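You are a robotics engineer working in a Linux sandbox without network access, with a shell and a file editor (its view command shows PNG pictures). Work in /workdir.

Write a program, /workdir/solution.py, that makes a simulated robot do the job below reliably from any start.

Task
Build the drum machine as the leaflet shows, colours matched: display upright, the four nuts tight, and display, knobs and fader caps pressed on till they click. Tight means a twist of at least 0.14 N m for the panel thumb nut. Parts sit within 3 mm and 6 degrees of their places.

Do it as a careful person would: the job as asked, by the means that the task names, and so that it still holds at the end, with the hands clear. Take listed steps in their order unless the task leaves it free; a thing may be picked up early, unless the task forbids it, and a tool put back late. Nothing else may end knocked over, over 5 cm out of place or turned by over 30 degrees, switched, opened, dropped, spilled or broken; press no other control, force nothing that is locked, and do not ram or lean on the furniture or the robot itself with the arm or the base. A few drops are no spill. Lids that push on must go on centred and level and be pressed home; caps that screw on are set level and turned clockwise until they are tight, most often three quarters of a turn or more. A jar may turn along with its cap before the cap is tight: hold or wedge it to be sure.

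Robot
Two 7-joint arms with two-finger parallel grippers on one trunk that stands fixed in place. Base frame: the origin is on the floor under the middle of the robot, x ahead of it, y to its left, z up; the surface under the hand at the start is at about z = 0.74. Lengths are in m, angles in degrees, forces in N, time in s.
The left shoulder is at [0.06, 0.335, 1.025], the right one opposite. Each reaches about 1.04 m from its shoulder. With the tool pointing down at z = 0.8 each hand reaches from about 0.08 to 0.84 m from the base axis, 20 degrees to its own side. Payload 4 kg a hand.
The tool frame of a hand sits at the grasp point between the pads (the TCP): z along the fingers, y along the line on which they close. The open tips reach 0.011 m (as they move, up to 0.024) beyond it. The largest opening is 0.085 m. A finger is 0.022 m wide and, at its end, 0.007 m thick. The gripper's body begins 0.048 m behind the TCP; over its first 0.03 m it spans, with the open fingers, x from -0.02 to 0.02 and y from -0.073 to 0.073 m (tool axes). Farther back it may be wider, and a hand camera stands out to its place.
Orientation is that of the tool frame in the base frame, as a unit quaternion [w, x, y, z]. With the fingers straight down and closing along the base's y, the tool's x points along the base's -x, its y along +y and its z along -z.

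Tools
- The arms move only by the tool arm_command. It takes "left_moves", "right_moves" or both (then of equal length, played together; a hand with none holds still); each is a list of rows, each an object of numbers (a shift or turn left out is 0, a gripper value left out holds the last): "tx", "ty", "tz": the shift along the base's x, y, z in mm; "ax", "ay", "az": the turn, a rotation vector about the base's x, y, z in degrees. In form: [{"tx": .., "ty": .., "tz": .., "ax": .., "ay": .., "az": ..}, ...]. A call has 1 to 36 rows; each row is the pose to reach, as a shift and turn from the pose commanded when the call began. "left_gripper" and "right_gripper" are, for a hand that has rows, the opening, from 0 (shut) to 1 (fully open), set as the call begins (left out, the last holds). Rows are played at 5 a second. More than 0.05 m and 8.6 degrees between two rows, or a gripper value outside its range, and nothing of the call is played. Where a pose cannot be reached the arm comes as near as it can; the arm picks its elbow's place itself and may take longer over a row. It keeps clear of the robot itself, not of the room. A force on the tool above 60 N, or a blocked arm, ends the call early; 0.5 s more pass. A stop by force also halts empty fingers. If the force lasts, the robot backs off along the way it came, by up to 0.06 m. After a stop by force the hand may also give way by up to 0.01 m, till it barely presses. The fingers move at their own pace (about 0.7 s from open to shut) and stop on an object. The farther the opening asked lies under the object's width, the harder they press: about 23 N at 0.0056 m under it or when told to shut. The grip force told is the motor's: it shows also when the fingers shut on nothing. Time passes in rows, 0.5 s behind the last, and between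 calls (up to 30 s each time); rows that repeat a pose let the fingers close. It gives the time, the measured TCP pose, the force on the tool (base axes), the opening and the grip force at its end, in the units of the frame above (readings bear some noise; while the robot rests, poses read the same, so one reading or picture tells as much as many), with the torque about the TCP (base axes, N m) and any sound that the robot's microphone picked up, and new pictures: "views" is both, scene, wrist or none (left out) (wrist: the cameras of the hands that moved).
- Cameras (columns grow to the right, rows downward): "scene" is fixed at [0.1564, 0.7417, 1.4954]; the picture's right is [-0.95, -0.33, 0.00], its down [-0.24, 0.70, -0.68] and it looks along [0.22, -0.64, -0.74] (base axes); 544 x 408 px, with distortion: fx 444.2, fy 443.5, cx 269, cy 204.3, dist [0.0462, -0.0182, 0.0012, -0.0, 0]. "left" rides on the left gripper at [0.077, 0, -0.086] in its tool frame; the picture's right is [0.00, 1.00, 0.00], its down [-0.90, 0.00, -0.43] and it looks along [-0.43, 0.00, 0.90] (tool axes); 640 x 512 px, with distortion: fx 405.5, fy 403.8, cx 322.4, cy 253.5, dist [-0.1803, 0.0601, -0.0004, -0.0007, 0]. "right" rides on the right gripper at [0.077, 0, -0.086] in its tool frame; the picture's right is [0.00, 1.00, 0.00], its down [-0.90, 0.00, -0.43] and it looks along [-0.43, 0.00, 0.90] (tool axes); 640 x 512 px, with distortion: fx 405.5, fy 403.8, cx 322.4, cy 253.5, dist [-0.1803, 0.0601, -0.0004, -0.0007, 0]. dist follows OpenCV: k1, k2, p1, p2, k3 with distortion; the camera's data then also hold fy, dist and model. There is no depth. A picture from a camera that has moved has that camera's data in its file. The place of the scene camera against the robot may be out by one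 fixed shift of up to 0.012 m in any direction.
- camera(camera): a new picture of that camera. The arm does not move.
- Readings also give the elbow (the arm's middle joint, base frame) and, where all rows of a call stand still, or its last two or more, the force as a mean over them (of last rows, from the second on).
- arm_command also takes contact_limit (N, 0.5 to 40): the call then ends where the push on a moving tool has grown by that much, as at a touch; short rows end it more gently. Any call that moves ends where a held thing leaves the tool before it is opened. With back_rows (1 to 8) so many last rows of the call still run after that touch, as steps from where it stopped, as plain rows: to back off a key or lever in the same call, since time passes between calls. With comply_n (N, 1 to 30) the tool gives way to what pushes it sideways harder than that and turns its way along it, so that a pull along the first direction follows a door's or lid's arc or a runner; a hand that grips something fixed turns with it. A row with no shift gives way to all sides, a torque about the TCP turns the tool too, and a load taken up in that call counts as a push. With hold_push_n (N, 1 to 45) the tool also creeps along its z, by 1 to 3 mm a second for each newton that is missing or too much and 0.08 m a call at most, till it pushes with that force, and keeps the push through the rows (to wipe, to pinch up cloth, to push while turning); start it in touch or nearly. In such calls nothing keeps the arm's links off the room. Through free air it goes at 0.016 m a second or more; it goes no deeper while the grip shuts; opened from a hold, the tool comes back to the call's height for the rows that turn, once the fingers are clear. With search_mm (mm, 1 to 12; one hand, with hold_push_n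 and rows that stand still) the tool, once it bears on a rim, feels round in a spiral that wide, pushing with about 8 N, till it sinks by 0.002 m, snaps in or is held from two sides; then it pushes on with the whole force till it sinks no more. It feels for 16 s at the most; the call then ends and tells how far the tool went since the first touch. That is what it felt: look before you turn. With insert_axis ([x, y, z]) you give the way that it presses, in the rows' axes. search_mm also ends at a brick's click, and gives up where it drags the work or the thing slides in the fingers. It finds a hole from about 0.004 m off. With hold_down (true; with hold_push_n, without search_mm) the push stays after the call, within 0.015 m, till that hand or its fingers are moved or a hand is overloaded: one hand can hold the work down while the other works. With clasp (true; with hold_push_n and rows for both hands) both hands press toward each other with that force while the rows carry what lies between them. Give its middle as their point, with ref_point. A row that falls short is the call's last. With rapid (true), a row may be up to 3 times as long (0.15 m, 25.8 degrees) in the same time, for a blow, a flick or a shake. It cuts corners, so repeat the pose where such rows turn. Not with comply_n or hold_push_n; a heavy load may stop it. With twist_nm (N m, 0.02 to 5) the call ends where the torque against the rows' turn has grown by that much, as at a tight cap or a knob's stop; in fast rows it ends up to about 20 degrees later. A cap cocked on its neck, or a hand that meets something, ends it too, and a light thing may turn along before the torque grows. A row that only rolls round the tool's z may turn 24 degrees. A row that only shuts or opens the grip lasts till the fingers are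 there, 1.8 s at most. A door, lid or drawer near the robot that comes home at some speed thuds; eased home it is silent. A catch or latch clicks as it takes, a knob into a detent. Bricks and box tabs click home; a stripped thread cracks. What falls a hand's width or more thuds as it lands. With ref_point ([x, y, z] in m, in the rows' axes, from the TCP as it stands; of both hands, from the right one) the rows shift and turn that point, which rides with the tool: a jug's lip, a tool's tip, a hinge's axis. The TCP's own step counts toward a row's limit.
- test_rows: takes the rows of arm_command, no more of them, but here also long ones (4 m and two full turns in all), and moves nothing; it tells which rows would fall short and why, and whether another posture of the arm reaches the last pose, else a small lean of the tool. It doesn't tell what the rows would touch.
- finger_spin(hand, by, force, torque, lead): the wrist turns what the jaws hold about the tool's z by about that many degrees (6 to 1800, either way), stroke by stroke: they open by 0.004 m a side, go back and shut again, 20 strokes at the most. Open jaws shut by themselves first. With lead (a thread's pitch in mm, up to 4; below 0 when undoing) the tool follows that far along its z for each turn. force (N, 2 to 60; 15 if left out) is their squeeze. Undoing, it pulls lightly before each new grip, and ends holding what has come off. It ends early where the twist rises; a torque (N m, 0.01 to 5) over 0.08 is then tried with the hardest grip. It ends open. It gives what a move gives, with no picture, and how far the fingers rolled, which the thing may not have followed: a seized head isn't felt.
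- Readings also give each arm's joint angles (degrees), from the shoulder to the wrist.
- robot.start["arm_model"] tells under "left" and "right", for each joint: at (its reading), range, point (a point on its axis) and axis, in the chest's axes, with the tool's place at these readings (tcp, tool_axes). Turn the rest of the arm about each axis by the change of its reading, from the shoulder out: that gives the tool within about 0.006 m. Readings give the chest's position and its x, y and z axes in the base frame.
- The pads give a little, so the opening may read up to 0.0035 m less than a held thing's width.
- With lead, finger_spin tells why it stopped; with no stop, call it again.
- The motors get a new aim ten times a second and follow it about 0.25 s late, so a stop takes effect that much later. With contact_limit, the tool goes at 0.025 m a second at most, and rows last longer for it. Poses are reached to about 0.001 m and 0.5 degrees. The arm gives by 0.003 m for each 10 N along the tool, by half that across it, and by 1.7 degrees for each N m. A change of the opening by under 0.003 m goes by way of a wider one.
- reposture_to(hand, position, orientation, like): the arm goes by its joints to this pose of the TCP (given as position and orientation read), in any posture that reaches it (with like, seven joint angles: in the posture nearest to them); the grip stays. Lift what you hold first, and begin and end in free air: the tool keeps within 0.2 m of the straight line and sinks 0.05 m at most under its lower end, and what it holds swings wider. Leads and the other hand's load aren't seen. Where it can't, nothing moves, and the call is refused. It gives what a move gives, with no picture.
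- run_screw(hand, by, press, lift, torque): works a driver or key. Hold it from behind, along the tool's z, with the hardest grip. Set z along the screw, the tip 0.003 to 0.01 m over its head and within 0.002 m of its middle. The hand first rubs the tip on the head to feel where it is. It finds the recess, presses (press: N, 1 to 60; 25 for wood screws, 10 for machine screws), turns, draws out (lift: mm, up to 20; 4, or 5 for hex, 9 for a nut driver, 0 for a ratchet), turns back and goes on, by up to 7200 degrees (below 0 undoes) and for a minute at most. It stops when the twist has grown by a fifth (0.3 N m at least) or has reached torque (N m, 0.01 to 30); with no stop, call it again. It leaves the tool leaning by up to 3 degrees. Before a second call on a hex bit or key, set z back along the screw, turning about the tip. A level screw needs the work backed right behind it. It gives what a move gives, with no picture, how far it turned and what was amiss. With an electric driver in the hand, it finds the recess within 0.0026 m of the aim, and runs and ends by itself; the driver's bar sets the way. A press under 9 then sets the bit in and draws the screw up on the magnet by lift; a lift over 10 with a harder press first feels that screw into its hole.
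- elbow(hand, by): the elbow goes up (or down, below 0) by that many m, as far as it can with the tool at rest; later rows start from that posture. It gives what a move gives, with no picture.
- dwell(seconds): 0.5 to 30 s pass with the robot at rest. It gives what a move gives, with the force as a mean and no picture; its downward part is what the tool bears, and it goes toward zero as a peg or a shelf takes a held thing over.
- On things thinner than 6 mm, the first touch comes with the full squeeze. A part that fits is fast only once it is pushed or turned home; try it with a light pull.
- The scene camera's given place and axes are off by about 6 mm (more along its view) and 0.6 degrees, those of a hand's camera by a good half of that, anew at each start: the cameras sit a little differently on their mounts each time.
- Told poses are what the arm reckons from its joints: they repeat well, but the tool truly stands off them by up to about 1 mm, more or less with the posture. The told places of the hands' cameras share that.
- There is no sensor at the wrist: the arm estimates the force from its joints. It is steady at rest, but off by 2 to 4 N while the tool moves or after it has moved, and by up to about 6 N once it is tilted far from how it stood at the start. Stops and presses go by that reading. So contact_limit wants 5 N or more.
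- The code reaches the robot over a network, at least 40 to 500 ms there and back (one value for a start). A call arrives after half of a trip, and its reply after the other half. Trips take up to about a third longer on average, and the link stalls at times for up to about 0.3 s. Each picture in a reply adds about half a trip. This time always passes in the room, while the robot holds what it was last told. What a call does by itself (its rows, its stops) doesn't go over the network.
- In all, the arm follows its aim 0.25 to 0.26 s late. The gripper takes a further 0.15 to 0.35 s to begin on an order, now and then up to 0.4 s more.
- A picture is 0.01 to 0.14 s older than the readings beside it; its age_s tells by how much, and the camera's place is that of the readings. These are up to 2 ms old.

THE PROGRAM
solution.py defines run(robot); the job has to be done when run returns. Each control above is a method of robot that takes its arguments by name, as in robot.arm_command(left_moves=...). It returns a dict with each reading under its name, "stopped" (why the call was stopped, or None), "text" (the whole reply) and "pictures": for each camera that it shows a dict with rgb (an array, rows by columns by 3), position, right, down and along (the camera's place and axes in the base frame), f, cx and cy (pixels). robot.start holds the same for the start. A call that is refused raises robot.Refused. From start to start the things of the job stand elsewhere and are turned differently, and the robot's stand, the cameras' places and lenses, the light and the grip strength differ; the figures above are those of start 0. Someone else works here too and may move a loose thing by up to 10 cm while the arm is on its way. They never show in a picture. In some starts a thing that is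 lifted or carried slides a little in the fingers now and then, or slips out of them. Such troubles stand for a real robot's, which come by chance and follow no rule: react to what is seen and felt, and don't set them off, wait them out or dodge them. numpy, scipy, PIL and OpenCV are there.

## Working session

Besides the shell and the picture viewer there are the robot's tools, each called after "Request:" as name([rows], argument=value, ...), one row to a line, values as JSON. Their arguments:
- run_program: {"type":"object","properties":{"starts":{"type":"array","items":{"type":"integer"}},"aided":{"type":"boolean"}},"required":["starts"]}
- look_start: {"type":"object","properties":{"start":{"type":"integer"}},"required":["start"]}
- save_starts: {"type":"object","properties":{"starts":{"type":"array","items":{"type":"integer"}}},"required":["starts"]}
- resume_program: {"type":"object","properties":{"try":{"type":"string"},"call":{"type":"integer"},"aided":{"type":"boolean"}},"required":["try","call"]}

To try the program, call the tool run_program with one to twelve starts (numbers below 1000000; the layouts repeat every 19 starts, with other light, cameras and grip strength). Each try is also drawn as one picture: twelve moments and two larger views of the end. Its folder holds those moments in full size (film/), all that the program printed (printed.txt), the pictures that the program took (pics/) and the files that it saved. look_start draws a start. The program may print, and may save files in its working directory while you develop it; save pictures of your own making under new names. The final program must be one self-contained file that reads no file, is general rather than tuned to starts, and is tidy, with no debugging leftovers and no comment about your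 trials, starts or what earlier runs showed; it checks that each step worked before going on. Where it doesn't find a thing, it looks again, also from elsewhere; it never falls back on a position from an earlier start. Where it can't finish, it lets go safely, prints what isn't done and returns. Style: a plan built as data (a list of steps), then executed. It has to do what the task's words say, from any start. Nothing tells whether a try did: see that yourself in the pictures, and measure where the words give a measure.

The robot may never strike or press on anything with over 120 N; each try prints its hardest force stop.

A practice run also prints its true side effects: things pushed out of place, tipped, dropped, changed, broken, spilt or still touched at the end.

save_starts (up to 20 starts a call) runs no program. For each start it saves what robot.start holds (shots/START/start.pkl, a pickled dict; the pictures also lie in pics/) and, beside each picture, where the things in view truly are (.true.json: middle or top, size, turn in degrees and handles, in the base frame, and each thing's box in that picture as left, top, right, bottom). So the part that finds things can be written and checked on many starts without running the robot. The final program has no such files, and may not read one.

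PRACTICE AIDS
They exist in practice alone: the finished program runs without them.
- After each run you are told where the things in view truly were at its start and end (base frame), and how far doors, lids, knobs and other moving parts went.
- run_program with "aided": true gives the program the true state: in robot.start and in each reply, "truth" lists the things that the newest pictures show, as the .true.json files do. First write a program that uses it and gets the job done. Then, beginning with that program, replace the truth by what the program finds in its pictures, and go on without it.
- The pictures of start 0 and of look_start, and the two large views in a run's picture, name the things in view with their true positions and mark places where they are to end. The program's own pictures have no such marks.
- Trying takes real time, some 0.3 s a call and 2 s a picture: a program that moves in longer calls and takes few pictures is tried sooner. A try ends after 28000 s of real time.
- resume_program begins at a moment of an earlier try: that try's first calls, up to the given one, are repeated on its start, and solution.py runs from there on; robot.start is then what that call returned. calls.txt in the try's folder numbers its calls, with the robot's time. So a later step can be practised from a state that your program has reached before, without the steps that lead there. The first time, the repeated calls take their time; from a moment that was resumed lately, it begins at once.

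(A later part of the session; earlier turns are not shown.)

Request:
run_program(starts=[22,27,34,36])

```text
start 22: the program ran to its end; ended at 2225 s after 650 calls; force stops 0; side effects: drums fader2 is still touched; picture: runs/021_start22/film.png
truly, at the start (base frame, m): drum machine case middle [0.62, 0.004, 0.769], turned -95.0 degrees; drum circuit board middle [0.6, 0.28, 0.776], turned -90.0 degrees; red drum pad middle [0.419, 0.4, 0.759], turned -143.0 degrees; orange drum pad middle [0.345, 0.221, 0.755], turned 16.0 degrees; yellow drum pad middle [0.416, 0.128, 0.759], turned -7.0 degrees; red drum pad middle [0.395, -0.05, 0.759], turned -9.0 degrees; orange drum pad middle [0.437, 0.345, 0.759], turned -27.0 degrees; yellow drum pad middle [0.381, 0.299, 0.759], turned 5.0 degrees; drum machine panel middle [0.597, -0.3, 0.777], turned -90.0 degrees; tempo display middle [0.341, 0.108, 0.751], turned -79.0 degrees; panel thumb nut middle [0.343, 0.167, 0.746], turned 70.0 degrees; panel thumb nut middle [0.33, -0.084, 0.746], turned 32.0 degrees; panel thumb nut middle [0.339, 0.067, 0.746], turned 157.0 degrees; panel thumb nut middle [0.456, -0.055, 0.755], turned -75.0 degrees; red encoder knob middle [0.493, -0.146, 0.758], turned -170.0 degrees; yellow encoder knob middle [0.474, 0.048, 0.758], turned 116.0 degrees
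truly, at the end (base frame, m): drum machine case middle [0.619, 0.004, 0.769], turned -95.0 degrees; drum circuit board middle [0.62, 0.003, 0.776], turned -95.0 degrees; red drum pad middle [0.576, 0.079, 0.774], turned 175.0 degrees; orange drum pad middle [0.572, 0.035, 0.774], turned -5.0 degrees; yellow drum pad middle [0.613, -0.012, 0.774], turned -4.0 degrees; red drum pad middle [0.62, 0.076, 0.774], turned -4.0 degrees; orange drum pad middle [0.616, 0.032, 0.774], turned -95.0 degrees; yellow drum pad middle [0.569, -0.009, 0.774], turned -5.0 degrees; drum machine panel middle [0.619, 0.004, 0.791], turned -95.0 degrees; tempo display middle [0.66, -0.069, 0.772], turned -95.0 degrees; panel thumb nut middle [0.682, -0.113, 0.784], turned 9.0 degrees; panel thumb nut middle [0.7, 0.11, 0.784], turned 35.0 degrees; panel thumb nut middle [0.557, 0.122, 0.784], turned 74.0 degrees; panel thumb nut middle [0.538, -0.102, 0.784], turned -101.0 degrees; red encoder knob middle [0.672, 0.073, 0.788], turned -146.0 degrees; yellow encoder knob middle [0.669, 0.04, 0.788], turned 113.0 degrees
 rear orange pad: the grip did not take
fit the front orange pad: the pad has slid in the fingers
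fit the display: the display is not where it was
fit the rear right nut: no nut of that colour is in sight
fit the rear right nut: no nut of that colour is in sight
fit the middle fader cap: arm_command was refused: row 11 steps farther than a row can; nothing moved
fit the middle fader cap: arm_command was refused: row 11 steps farther than a row can; nothing moved
fit the middle fader cap: arm_command was refused: row 11 steps farther than a row can; nothing moved
fit the middle fader cap: arm_command was refused: row 11 steps farther than a row can; nothing moved
fit the middle fader cap: arm_command was refused: row 11 steps farther than a row can; nothing moved
fit the middle fader cap: arm_command was refused: row 11 steps farther than a row can; nothing moved
fit the middle fader cap: arm_command was refused: row 11 steps farther than a row can; nothing moved
fit the middle fader cap: arm_command was refused: row 11 steps farther than a row can; nothing moved
fit the middle fader cap: arm_command was refused: row 11 steps farther than a row can; nothing moved
fit the middle fader cap: arm_command was refused: row 11 steps farther than a row can; nothing moved
FAILED STEP fit the middle fader cap
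fit the right fader cap: arm_command was refused: row 11 steps farther than a row can; nothing moved
fit the right fader cap: arm_command was refused: row 11 steps farther than a row can; nothing moved
fit the right fader cap: arm_command was refused: row 11 steps farther than a row can; nothing moved
fit the right fader cap: arm_command was refused: row 11 steps farther than a row can; nothing moved
fit the right fader cap: arm_command was refused: row 11 steps farther than a row can; nothing moved
fit the right fader cap: arm_command was refused: row 11 steps farther than a row can; nothing moved
fit the right fader cap: arm_command was refused: row 11 steps farther than a row can; nothing moved
fit the right fader cap: arm_command was refused: row 11 steps farther than a row can; nothing moved
fit the right fader cap: arm_command was refused: row 11 steps farther than a row can; nothing moved
fit the right fader cap: arm_command was refused: row 11 steps farther than a row can; nothing moved
FAILED STEP fit the right fader cap
While withdrawing: arm_command was refused: row 11 steps farther than a row can; nothing moved
The drum machine is built.
time 2224.7

start 27: the program ran to its end; ended at 2151 s after 530 calls; force stops 0; side effects: none; picture: runs/021_start27/film.png
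truly, at the start (base frame, m): drum machine case middle [0.591, 0.126, 0.769], turned 88.0 degrees; drum circuit board middle [0.6, 0.43, 0.776], turned -90.0 degrees; red drum pad middle [0.358, 0.317, 0.757], turned 101.0 degrees; orange drum pad middle [0.336, 0.466, 0.75], turned -173.0 degrees; yellow drum pad middle [0.359, 0.396, 0.758], turned -91.0 degrees; red drum pad middle [0.372, 0.239, 0.759], turned 141.0 degrees; orange drum pad middle [0.439, 0.524, 0.759], turned 110.0 degrees; yellow drum pad middle [0.388, 0.172, 0.759], turned -11.0 degrees; drum machine panel middle [0.597, -0.15, 0.777], turned -90.0 degrees; tempo display middle [0.452, 0.145, 0.758], turned 72.0 degrees; panel thumb nut middle [0.489, 0.422, 0.755], turned -32.0 degrees; panel thumb nut middle [0.407, 0.391, 0.755], turned 20.0 degrees; panel thumb nut middle [0.4, 0.087, 0.755], turned -149.0 degrees; panel thumb nut middle [0.334, -0.101, 0.746], turned -65.0 degrees; red encoder knob middle [0.439, 0.016, 0.758], turned 150.0 degrees; yellow encoder knob middle [0.403, -0.264, 0.758], turned 97.0 degrees
truly, at the end (base frame, m): drum machine case middle [0.591, 0.126, 0.769], turned 88.0 degrees; drum circuit board middle [0.591, 0.126, 0.776], turned 88.0 degrees; orange drum pad middle [0.64, 0.096, 0.774], turned 179.0 degrees; yellow drum pad middle [0.642, 0.14, 0.774], turned 178.0 degrees; orange drum pad middle [0.596, 0.098, 0.774], turned -2.0 degrees; yellow drum pad middle [0.597, 0.141, 0.774], turned -2.0 degrees; drum machine panel middle [0.59, 0.126, 0.791], turned 88.0 degrees; tempo display middle [0.547, 0.196, 0.772], turned 88.0 degrees; panel thumb nut middle [0.522, 0.24, 0.784], turned -88.0 degrees; panel thumb nut middle [0.665, 0.236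, 0.784], turned -5.0 degrees; green encoder knob middle [0.545, 0.121, 0.788], turned -180.0 degrees; blue encoder knob middle [0.546, 0.155, 0.788], turned 139.0 degrees; fader cap middle [0.621, 0.214, 0.786], turned -91.0 degrees; fader cap middle [0.632, 0.171, 0.786], turned -91.0 degrees; fader cap middle [0.605, 0.193, 0.786], turned -92.0 degrees
calibrate the right camera: the panel is not where it was
calibrate the right camera: the panel is not where it was
calibrate the right camera: the panel is not where it was
calibrate the right camera: the panel is not where it was
calibrate the right camera: the panel is not where it was
calibrate the right camera: the panel is not where it was
fit the front red pad: reposture_to was refused: it found no way there; nothing moved
fit the front red pad: reposture_to was refused: it found no way there; nothing moved
fit the front red pad: reposture_to was refused: it found no way there; nothing moved
fit the front red pad: reposture_to was refused: it found no way there; nothing moved
fit the front red pad: reposture_to was refused: it found no way there; nothing moved
fit the front red pad: reposture_to was refused: it found no way there; nothing moved
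fit the front red pad: reposture_to was refused: it found no way there; nothing moved
fit the front red pad: reposture_to was refused: it found no way there; nothing moved
fit the front red pad: reposture_to was refused: it found no way there; nothing moved
fit the front red pad: reposture_to was refused: it found no way there; nothing moved
FAILED STEP fit the front red pad
fit the panel: what the hand held has slipped out
The drum machine is built.
time 2150.8

start 34: the program ran to its end; ended at 1778 s after 437 calls; force stops 0; side effects: none; picture: runs/021_start34/film.png
truly, at the start (base frame, m): drum machine case middle [0.53, 0.09, 0.769], turned -90.0 degrees; drum circuit board middle [0.55, 0.38, 0.776], turned -90.0 degrees; red drum pad middle [0.395, 0.521, 0.758], turned 99.0 degrees; orange drum pad middle [0.29, 0.459, 0.75], turned -31.0 degrees; yellow drum pad middle [0.299, 0.319, 0.756], turned -125.0 degrees; red drum pad middle [0.409, 0.299, 0.759], turned -105.0 degrees; orange drum pad middle [0.306, 0.231, 0.757], turned 59.0 degrees; yellow drum pad middle [0.379, 0.147, 0.759], turned 95.0 degrees; drum machine panel middle [0.547, -0.2, 0.777], turned -90.0 degrees; tempo display middle [0.286, 0.374, 0.749], turned 9.0 degrees; panel thumb nut middle [0.327, -0.038, 0.755], turned 133.0 degrees; panel thumb nut middle [0.283, -0.103, 0.746], turned 13.0 degrees; panel thumb nut middle [0.379, -0.254, 0.755], turned 130.0 degrees; panel thumb nut middle [0.378, 0.1, 0.755], turned 129.0 degrees; red encoder knob middle [0.302, 0.015, 0.749], turned 163.0 degrees; yellow encoder knob middle [0.291, 0.111, 0.749], turned 72.0 degrees
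truly, at the end (base frame, m): drum machine case middle [0.53, 0.089, 0.769], turned -90.0 degrees; drum circuit board middle [0.53, 0.089, 0.776], turned -90.0 degrees; red drum pad middle [0.481, 0.161, 0.774], turned 0.0 degrees; orange drum pad middle [0.48, 0.117, 0.774], turned -90.0 degrees; yellow drum pad middle [0.48, 0.073, 0.774], turned -90.0 degrees; red drum pad middle [0.524, 0.161, 0.774], turned -90.0 degrees; orange drum pad middle [0.525, 0.117, 0.774], turned 0.0 degrees; yellow drum pad middle [0.524, 0.073, 0.774], turned 90.0 degrees; drum machine panel middle [0.53, 0.089, 0.791], turned -90.0 degrees; tempo display middle [0.576, 0.02, 0.772], turned -90.0 degrees; panel thumb nut middle [0.459, 0.202, 0.784], turned 136.0 degrees; panel thumb nut middle [0.458, -0.022, 0.784], turned 17.0 degrees; panel thumb nut middle [0.602, -0.023, 0.784], turned 129.0 degrees; panel thumb nut middle [0.603, 0.201, 0.784], turned 128.0 degrees; red encoder knob middle [0.576, 0.163, 0.788], turned -152.0 degrees; yellow encoder knob middle [0.576, 0.129, 0.788], turned 154.0 degrees
fit the rear right nut: the grip did not take
The drum machine is built.
time 1777.8

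start 36: the program ran to its end; ended at 1945 s after 586 calls; force stops 0; side effects: none; picture: runs/021_start36/film.png
truly, at the start (base frame, m): drum machine case middle [0.53, 0.09, 0.769], turned -90.0 degrees; drum circuit board middle [0.55, 0.38, 0.776], turned -90.0 degrees; red drum pad middle [0.349, 0.489, 0.759], turned 147.0 degrees; orange drum pad middle [0.413, 0.447, 0.759], turned 105.0 degrees; yellow drum pad middle [0.402, 0.138, 0.759], turned -138.0 degrees; red drum pad middle [0.331, 0.392, 0.759], turned -75.0 degrees; orange drum pad middle [0.289, 0.459, 0.75], turned 124.0 degrees; yellow drum pad middle [0.302, 0.138, 0.756], turned -51.0 degrees; drum machine panel middle [0.547, -0.2, 0.777], turned -90.0 degrees; tempo display middle [0.411, 0.521, 0.756], turned 107.0 degrees; panel thumb nut middle [0.299, 0.242, 0.746], turned -37.0 degrees; panel thumb nut middle [0.369, -0.174, 0.755], turned 46.0 degrees; panel thumb nut middle [0.357, -0.04, 0.755], turned -51.0 degrees; panel thumb nut middle [0.303, 0.194, 0.749], turned -153.0 degrees; red encoder knob middle [0.285, -0.042, 0.749], turned -50.0 degrees; yellow encoder knob middle [0.333, 0.05, 0.758], turned 43.0 degrees
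truly, at the end (base frame, m): drum machine case middle [0.531, 0.09, 0.769], turned -90.0 degrees; drum circuit board middle [0.531, 0.091, 0.776], turned -90.0 degrees; orange drum pad middle [0.525, 0.118, 0.774], turned 90.0 degrees; yellow drum pad middle [0.525, 0.074, 0.774], turned -90.0 degrees; orange drum pad middle [0.482, 0.118, 0.774], turned 0.0 degrees; yellow drum pad middle [0.481, 0.075, 0.774], turned -90.0 degrees; drum machine panel middle [0.531, 0.091, 0.791], turned -90.0 degrees; tempo display middle [0.577, 0.021, 0.772], turned -90.0 degrees; panel thumb nut middle [0.459, -0.022, 0.784], turned 44.0 degrees; panel thumb nut middle [0.603, -0.022, 0.784], turned 77.0 degrees; red encoder knob middle [0.577, 0.164, 0.788], turned -5.0 degrees; yellow encoder knob middle [0.577, 0.13, 0.788], turned 79.0 degrees; green encoder knob middle [0.577, 0.096, 0.788], turned 83.0 degrees; blue encoder knob middle [0.577, 0.062, 0.788], turned -12.0 degrees; fader cap middle [0.491, 0.044, 0.786], turned 90.0 degrees; fader cap middle [0.519, 0.023, 0.786], turned -91.0 degrees
survey the bench: the panel is not in sight
survey the bench: the panel is not in sight
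survey the bench: the panel is not in sight
survey the bench: the panel is not in sight
survey the bench: the panel is not in sight
survey the bench: the panel is not in sight
fit the rear orange pad: the grip did not take
fit the front orange pad: the grip did not take
fit the front orange pad: the grip did not take
fit the front orange pad: the grip did not take
fit the display: the display has slid in the fingers
fit the rear left nut: the grip did not take
fit the rear right nut: the grip did not take
fit the blue knob: the grip did not take
The drum machine is built.
time 1945.4
```

```bash
cd /workdir
grep -n -B8 -m1 "REFUSED" runs/021_start22/log.txt | cut -c1-220; echo; grep -n -B10 -m1 "REFUSED" runs/021_start27/log.txt | cut -c1-220; echo; for s in 22 34 36; do grep -n -B7 "did not take" runs/021_start$s/log.txt | cut -c1-170 | grep -v "seen 2v\|STEP"; done
```

```text
339-[2173 #601]     seen 2v at [603, -67, 785]: 1.82 e0.72  fader cap [605, -73, 786] t3 | 1.68 e0.56  fader cap [605, -72, 785] t10
340-[2178 #602]     study>deck s0.25 [0.4, 0.1, -0.2] hd-0.8 t0.0
341-[2178 #602]     seen 3v at [603, -67, 785]: 1.83 e0.69  fader cap [605, -73, 786] t2 | 1.83 e0.68  fader cap [605, -73, 786] t2
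342-[2178 #602]   plan  fader cap [605, -73, 786] t0: left seat cost0.6 w0.020/0.028 lean0
343-[2183 #603]     confirm s0.85 [0.1, 0.1, -0.0] hd-0.2 t0.0
344-[2188 #605]     grasped w0.02
345-[2191 #607]     in hand [-0.7, 0.1, -0.5] hd0.0 t0.0
346-[2191 #607]     confirm>deck s0.33 [-1.4, -0.2, -0.6] hd-0.9 t0.0
347:[2193 #609] REFUSED arm_command row 11 steps farther than a row can; nothing moved

49-[618 #151]     confirm s0.83 [-0.2, -0.1, -0.0] hd-0.0 t0.0
50-[622 #153]     grasped w0.026
51-[626 #155]     in hand [0.0, -0.1, 0.0] hd0.0 t0.0
52-[626 #155]     confirm>deck s0.79 [0.1, -0.3, 0.0] hd0.0 t0.0
53-[629 #156]     lowered True [-0.3, -0.0, 0.6] hd-0.2 t0.3 F[-0.5, -0.1, 3.2]
54-[632 #158]     looks_seated>deck s0.80 [-0.2, 0.2, 0.1] hd0.0 t0.0
55-[632 #158]     looks_seated s0.73 [-0.1, -0.2, -0.6] hd-0.3 t0.0
56-[632 #158] STEP fit the front red pad
57-[642 #160]     seen 2v at [359, 316, 752]: 1.56 e0.57 red pad [357, 317, 756] t25 | 1.04 e0.17 red pad [358, 317, 756] t6
58-[642 #160]   plan red pad [357, 317, 756] t25: right seat cost1.5 w0.026/0.034 lean25
59:[654 #164] REFUSED reposture_to it found no way there; nothing moved

27-[171 #46]     lowered True [0.2, 0.5, -0.2] hd0.3 t0.1 F[1.1, 0.6, 3.6]
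28-[174 #48]     looks_seated>deck s0.76 [-0.0, -0.0, -0.0] hd0.0 t0.0
29-[174 #48]     looks_seated s0.77 [0.0, -0.2, -1.6] hd0.3 t0.0
32-[184 #50]   plan orange pad [438, 345, 759] t0: left seat cost0.3 w0.026/0.034 lean0
33-[188 #51]     confirm s0.70 [0.4, -0.3, -0.0] hd0.1 t0.0
34:[197 #55] !! SETBACK the grip did not take
176-[1159 #276]     finger_sp left  [458.4, -22.8, 802.6] F [-1.5, -0.9, -0.7] w 0.0284 ['fingers rolled: 450.0', 'strokes: 3']
177-[1205 #278]     finger_sp left  [458.5, -21.8, 803.3] F [-3.8, 0.2, -0.7] w 0.0284 ['fingers rolled: 450.0', 'strokes: 4']
178-[1235 #280]     finger_sp left  [457.9, -22.2, 804.7] F [-2.8, -0.4, -0.4] w 0.0288 ['fingers rolled: 178.0', 'strokes: 4', 'stopped: the twist at the wrist rose to t
181-[1248 #284]   plan yellow nut [380, -254, 755] t13: right seat cost0.9 w0.019/0.027 lean13
182-[1260 #286]     confirm s0.54 [-0.8, 0.9, -0.2] hd12.7 t2.9
183:[1268 #290] !! SETBACK the grip did not take
33-[362 #100]     lowered True [-0.2, 0.1, 0.2] hd0.1 t0.1 F[-1.7, 0.6, 1.7]
34-[365 #102]     looks_seated>deck s0.80 [-0.1, 0.1, -0.0] hd0.0 t0.0
35-[365 #102]     looks_seated s0.71 [-0.4, 0.1, -1.5] hd-0.1 t0.0
38-[374 #104]   plan orange pad [413, 446, 759] t0: left seat cost0.3 w0.026/0.034 lean0
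39-[378 #105]     confirm s0.84 [-1.6, -0.4, 0.0] hd0.3 t0.0
40:[385 #109] !! SETBACK the grip did not take
--
71-[486 #146]     looks_seated s0.88 [-0.2, -0.5, -1.3] hd-0.2 t0.0
74-[496 #148]   plan orange pad [289, 458, 750] t0: left stage [372.0, 158.0, 749.2] hd-30.0 t0.0 cost2.9 w0.026/0.039 lean0
75-[500 #149]     confirm s0.61 [0.2, -0.0, 0.0] hd-0.3 t0.0
76-[503 #150]     arm_comma left {'contact_limit': 9} [291.6, 461.1, 771.2] F [0.4, -1.4, -0.1] w 0.0392 ['stopped in row 11: touch']
77-[504 #151]     arm_comma left {'contact_limit': 9} [291.8, 460.7, 771.4] F [0.3, -1.2, 0.8] w 0.0392 ['stopped in row 1: touch']
78:[507 #153] !! SETBACK the grip did not take
80-[516 #155]   plan orange pad [289, 458, 751] t0: left stage [372.0, 158.0, 749.2] hd0.0 t0.0 cost1.5 w0.026/0.039 lean7
81-[521 #156]     confirm s0.62 [-0.3, -0.4, -0.0] hd0.2 t0.0
82-[524 #157]     arm_comma left {'contact_limit': 9} [290.9, 456.4, 772.9] F [0.7, -0.9, 0.1] w 0.0388 ['stopped in row 11: touch']
83-[525 #158]     arm_comma left {'contact_limit': 9} [291.1, 456.7, 772.7] F [1.2, -0.6, 0.6] w 0.0388 ['stopped in row 1: touch']
84:[528 #160] !! SETBACK the grip did not take
86-[535 #162]   plan orange pad [289, 458, 751] t0: left stage [372.0, 158.0, 749.2] hd0.0 t0.0 cost1.4 w0.026/0.039 lean7
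87-[538 #163]     confirm s0.74 [-0.1, -0.0, 0.0] hd0.1 t0.0
88-[542 #164]     arm_comma left {'contact_limit': 9} [291.4, 457.2, 772.6] F [1.0, -0.7, 1.9] w 0.0392 ['stopped in row 11: touch']
89-[543 #165]     arm_comma left {'contact_limit': 9} [291.6, 457.1, 772.8] F [0.9, 0.5, 0.6] w 0.0396 ['stopped in row 1: touch']
90:[545 #167] !! SETBACK the grip did not take
--
147-[795 #249]     measure>deck s0.90 [-0.2, 0.2, 0.3] hd-0.0 t0.1
148-[795 #249]     measure>deck s0.84 [0.0, 0.0, -0.3] hd-0.0 t0.0
152-[820 #254]   plan yellow nut [299, 241, 745] t0: right stage [376.0, 82.0, 749.2] hd-15.0 t0.0 cost2.7 w0.019/0.024 lean0
153-[832 #256]     confirm s0.68 [0.3, 1.0, 0.0] hd3.2 t0.0
154:[838 #259] !! SETBACK the grip did not take
--
218-[1344 #403]     arm_comma left {'twist_nm': 0.2} [458.2, -21.4, 803.6] F [-0.2, -0.6, -2.6] w 0.0184 Tz 0.09 j7 84 []
219-[1358 #407]     arm_comma left {'twist_nm': 0.2} [458.2, -21.5, 804.0] F [0.2, -0.2, -0.2] w 0.02 Tz 0.15 j7 87 ['stopped in row 12: the torque grew by the amount ask
220-[1399 #409]     finger_sp left  [457.8, -22.0, 802.5] F [0.8, -0.2, -1.7] w 0.0304 ['fingers rolled: 401.0', 'strokes: 4', 'stopped: the twist at the wrist rose to th
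223-[1411 #413]   plan yellow nut [304, 193, 748] t51: right stage [384.0, 66.0, 750.3] hd-150.0 t0.0 cost1.2 w0.019/0.028 lean21
224-[1424 #415]     confirm s0.75 [-0.8, 1.9, -2.3] hd0.4 t0.5
225:[1429 #418] !! SETBACK the grip did not take
--
272-[1696 #500]     confirm>deck s0.89 [-0.1, -0.1, -0.0] hd0.0 t0.0
273-[1699 #501]     lowered True [0.3, -0.3, 0.7] hd-0.2 t0.1 F[-0.6, 0.1, 0.3]
274-[1701 #502]     arm_comma left {'hold_push_n': 13} [577.4, 96.7, 805.4] F [-4.4, 1.8, 13.9] w 0.0176 ['heard: snap']
277-[1712 #506]   plan blue knob [306, -248, 749] t0: left seat cost3.2 w0.018/0.022 lean0
278-[1716 #507]     confirm s0.74 [0.4, 0.0, 0.0] hd3.9 t0.0
279:[1722 #510] !! SETBACK the grip did not take
```

```bash
cd /workdir && for f in view/mc8.txt view/mc3.txt; do wc -l $f; grep -c FAIL $f; grep FAIL $f | cut -c1-110; done
```

```text
240 view/mc8.txt
31
FAIL 1 pad [-129, -63, 21] t173 [647, -7, 794] t173 ['NONE(0.1s)']
FAIL 1 display [-67, 26, 10] t9 [562, 61, 765] t9 ['NONE(0.4s)']
FAIL 1 pad [-56, 29, 15] t13 [556, 71, 768] t13 ['NONE(0.3s)']
FAIL 1 pad [-241, 126, -4] t180 [454, -109, 770] t180 ['NONE(0.1s)']
FAIL 1 pad [80, 67, 10] t180 [526, 209, 784] t180 ['NONE(0.1s)']
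FAIL 1 pad [54, 24, 10] t180 [568, 181, 784] t180 ['NONE(0.1s)']
FAIL 1 pad [-147, 81, 9] t117 [501, -27, 777] t117 ['NONE(0.3s)']
FAIL 1 pad [24, 114, -4] t180 [477, 155, 770] t180 ['NONE(0.1s)']
FAIL 1 pad [-102, -13, 12] t175 [599, 23, 785] t175 ['NONE(0.1s)']
FAIL 1 pad [151, 5, 1] t110 [592, 286, 767] t110 ['NONE(0.3s)']
FAIL 1 pad [-150, 32, 20] t57 [557, -30, 778] t57 ['NONE(0.0s)']
FAIL 1 pad [110, 48, 14] t100 [549, 228, 779] t100 ['NONE(0.3s)']
FAIL 1 display [-33, 26, 10] t8 [564, 95, 764] t8 ['NONE(0.4s)']
FAIL 1 display [-9, -21, 25] t42 [607, 112, 782] t42 ['NONE(0.2s)']
FAIL 1 pad [-335, 161, -4] t180 [415, -202, 770] t180 ['NONE(0.1s)']
FAIL 1 pad [-32, 23, 12] t172 [565, 94, 785] t172 ['NONE(0.1s)']
FAIL 1 pad [29, -43, 19] t52 [632, 162, 775] t52 ['NONE(0.2s)']
FAIL 1 pad [-31, 67, 15] t150 [527, 97, 786] t150 ['NONE(0.1s)']
FAIL 1 pad [-294, 82, 0] t100 [486, -166, 765] t100 ['NONE(0.3s)']
FAIL 1 pad [-55, 25, 16] t132 [570, 71, 786] t132 ['NONE(0.1s)']
FAIL 1 pad [-141, 3, 23] t143 [574, -14, 794] t143 ['NONE(0.1s)']
FAIL 1 pad [-38, 21, 15] t101 [557, 88, 780] t101 ['NONE(0.3s)']
FAIL 1 pad [209, 294, -12] t180 [305, 347, 761] t180 ['NONE(0.1s)']
FAIL 1 pad [22, 71, 15] t121 [529, 149, 783] t121 ['NONE(0.1s)']
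FAIL 1 display [-27, 29, 12] t11 [559, 101, 766] t11 ['NONE(0.4s)']
FAIL 1 pad [9, 25, 15] t93 [558, 129, 779] t93 ['NONE(0.3s)']
FAIL 1 display [-59, 30, 13] t15 [558, 70, 768] t15 ['NONE(0.4s)']
FAIL 1 pad [-50, 102, -4] t180 [485, 80, 770] t180 ['NONE(0.1s)']
FAIL 1 pad [9, 61, 15] t13 [530, 136, 768] t13 ['NONE(0.3s)']
FAIL 1 pad [109, -100, -1] t104 [684, 231, 765] t104 ['NONE(0.2s)']
FAIL 1 pad [-71, -126, -7] t131 [709, 57, 762] t131 ['NONE(0.1s)']
240 view/mc3.txt
8
FAIL 1 fader cap [42, 99, -32] t90 [714, -51, 746] t90 ['NONE(0.3s)']
FAIL 1 fader cap [-156, 71, -31] t0 [704, 155, 740] t0 ['NONE(0.4s)']
FAIL 1 nut [107, 99, -28] t90 [716, -113, 750] t90 ['NONE(0.8s)']
FAIL 5 fader cap [42, -201, -20] t142 [421, -23, 764] t142 ['r lean29>22 [405, -6, 758] t90(0.3s)', 'l lean0>0
FAIL 5 fader cap [45, -260, -28] t90 [358, -26, 750] t90 ['l lean15>15 [405, -6, 756] t90(0.4s)', 'l lean0>0 [
FAIL 1 fader cap [-93, 26, 6] t90 [659, 102, 784] t90 ['NONE(0.4s)']
FAIL 1 fader cap [-161, 78, -32] t90 [704, 160, 746] t90 ['NONE(0.4s)']
FAIL 1 knob [-95, 99, -29] t90 [720, 98, 749] t90 ['NONE(0.8s)']
```

```bash
cd /workdir && ls && wc -l src/* && ls dev runs | head -100 && nproc
```

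```text
__pycache__
dev
pics
runs
shots
solution.py
src
start0
view
    82 src/10_geometry.py
    90 src/20_shapes.py
    47 src/24_colour.py
   205 src/26_kit.py
   204 src/30_camera.py
   211 src/40_bench.py
   164 src/42_recognise.py
    30 src/45_relief.py
   239 src/50_arm.py
   215 src/60_rig.py
   234 src/70_grips.py
   365 src/80_builder.py
    55 src/90_plan.py
  2141 total
dev:
bench_020_start0.pkl
bench_020_start10.pkl
bench_020_start3.pkl
bench_020_start8.pkl
build.sh
cal0.py
cl_fix0.pkl
conv.py
cr_fix0.pkl
devkit.py
dims.py
dims1.py
dims2.py
dims3.py
dims4.py
dims5.py
dk.py
exp1.py
exp2.py
exp3.py
exp4.py
exp5.py
exp6.py
exp7.py
exp8.py
exp9.py
expbase.py
fit0.py
geo.py
hands_020_start0.pkl
hands_020_start10.pkl
hands_020_start3.pkl
hands_020_start8.pkl
lib0.py
mc.py
mc2.py
mk.sh
mock.py
mont.py
montage.py
replay.py
sheet.py
src_v020
t_ik.py
t_rec.py
tab.py
trace.py

runs:
002_start1
003_start0
004_start0
005_start0
006_start0
007_start0
008_start0
009_start0
010_start0
011_start0
012_start0
013_start0
014_start0
015_start0
016_start0
016_start1
017_start1
017_start10
018_start1
018_start3
019_start0
019_start11
019_start12
019_start13
019_start15
019_start2
019_start4
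019_start5
019_start6
019_start7
019_start8
019_start9
020_start0
020_start10
020_start3
020_start8
021_start22
021_start27
021_start34
021_start36
2
```

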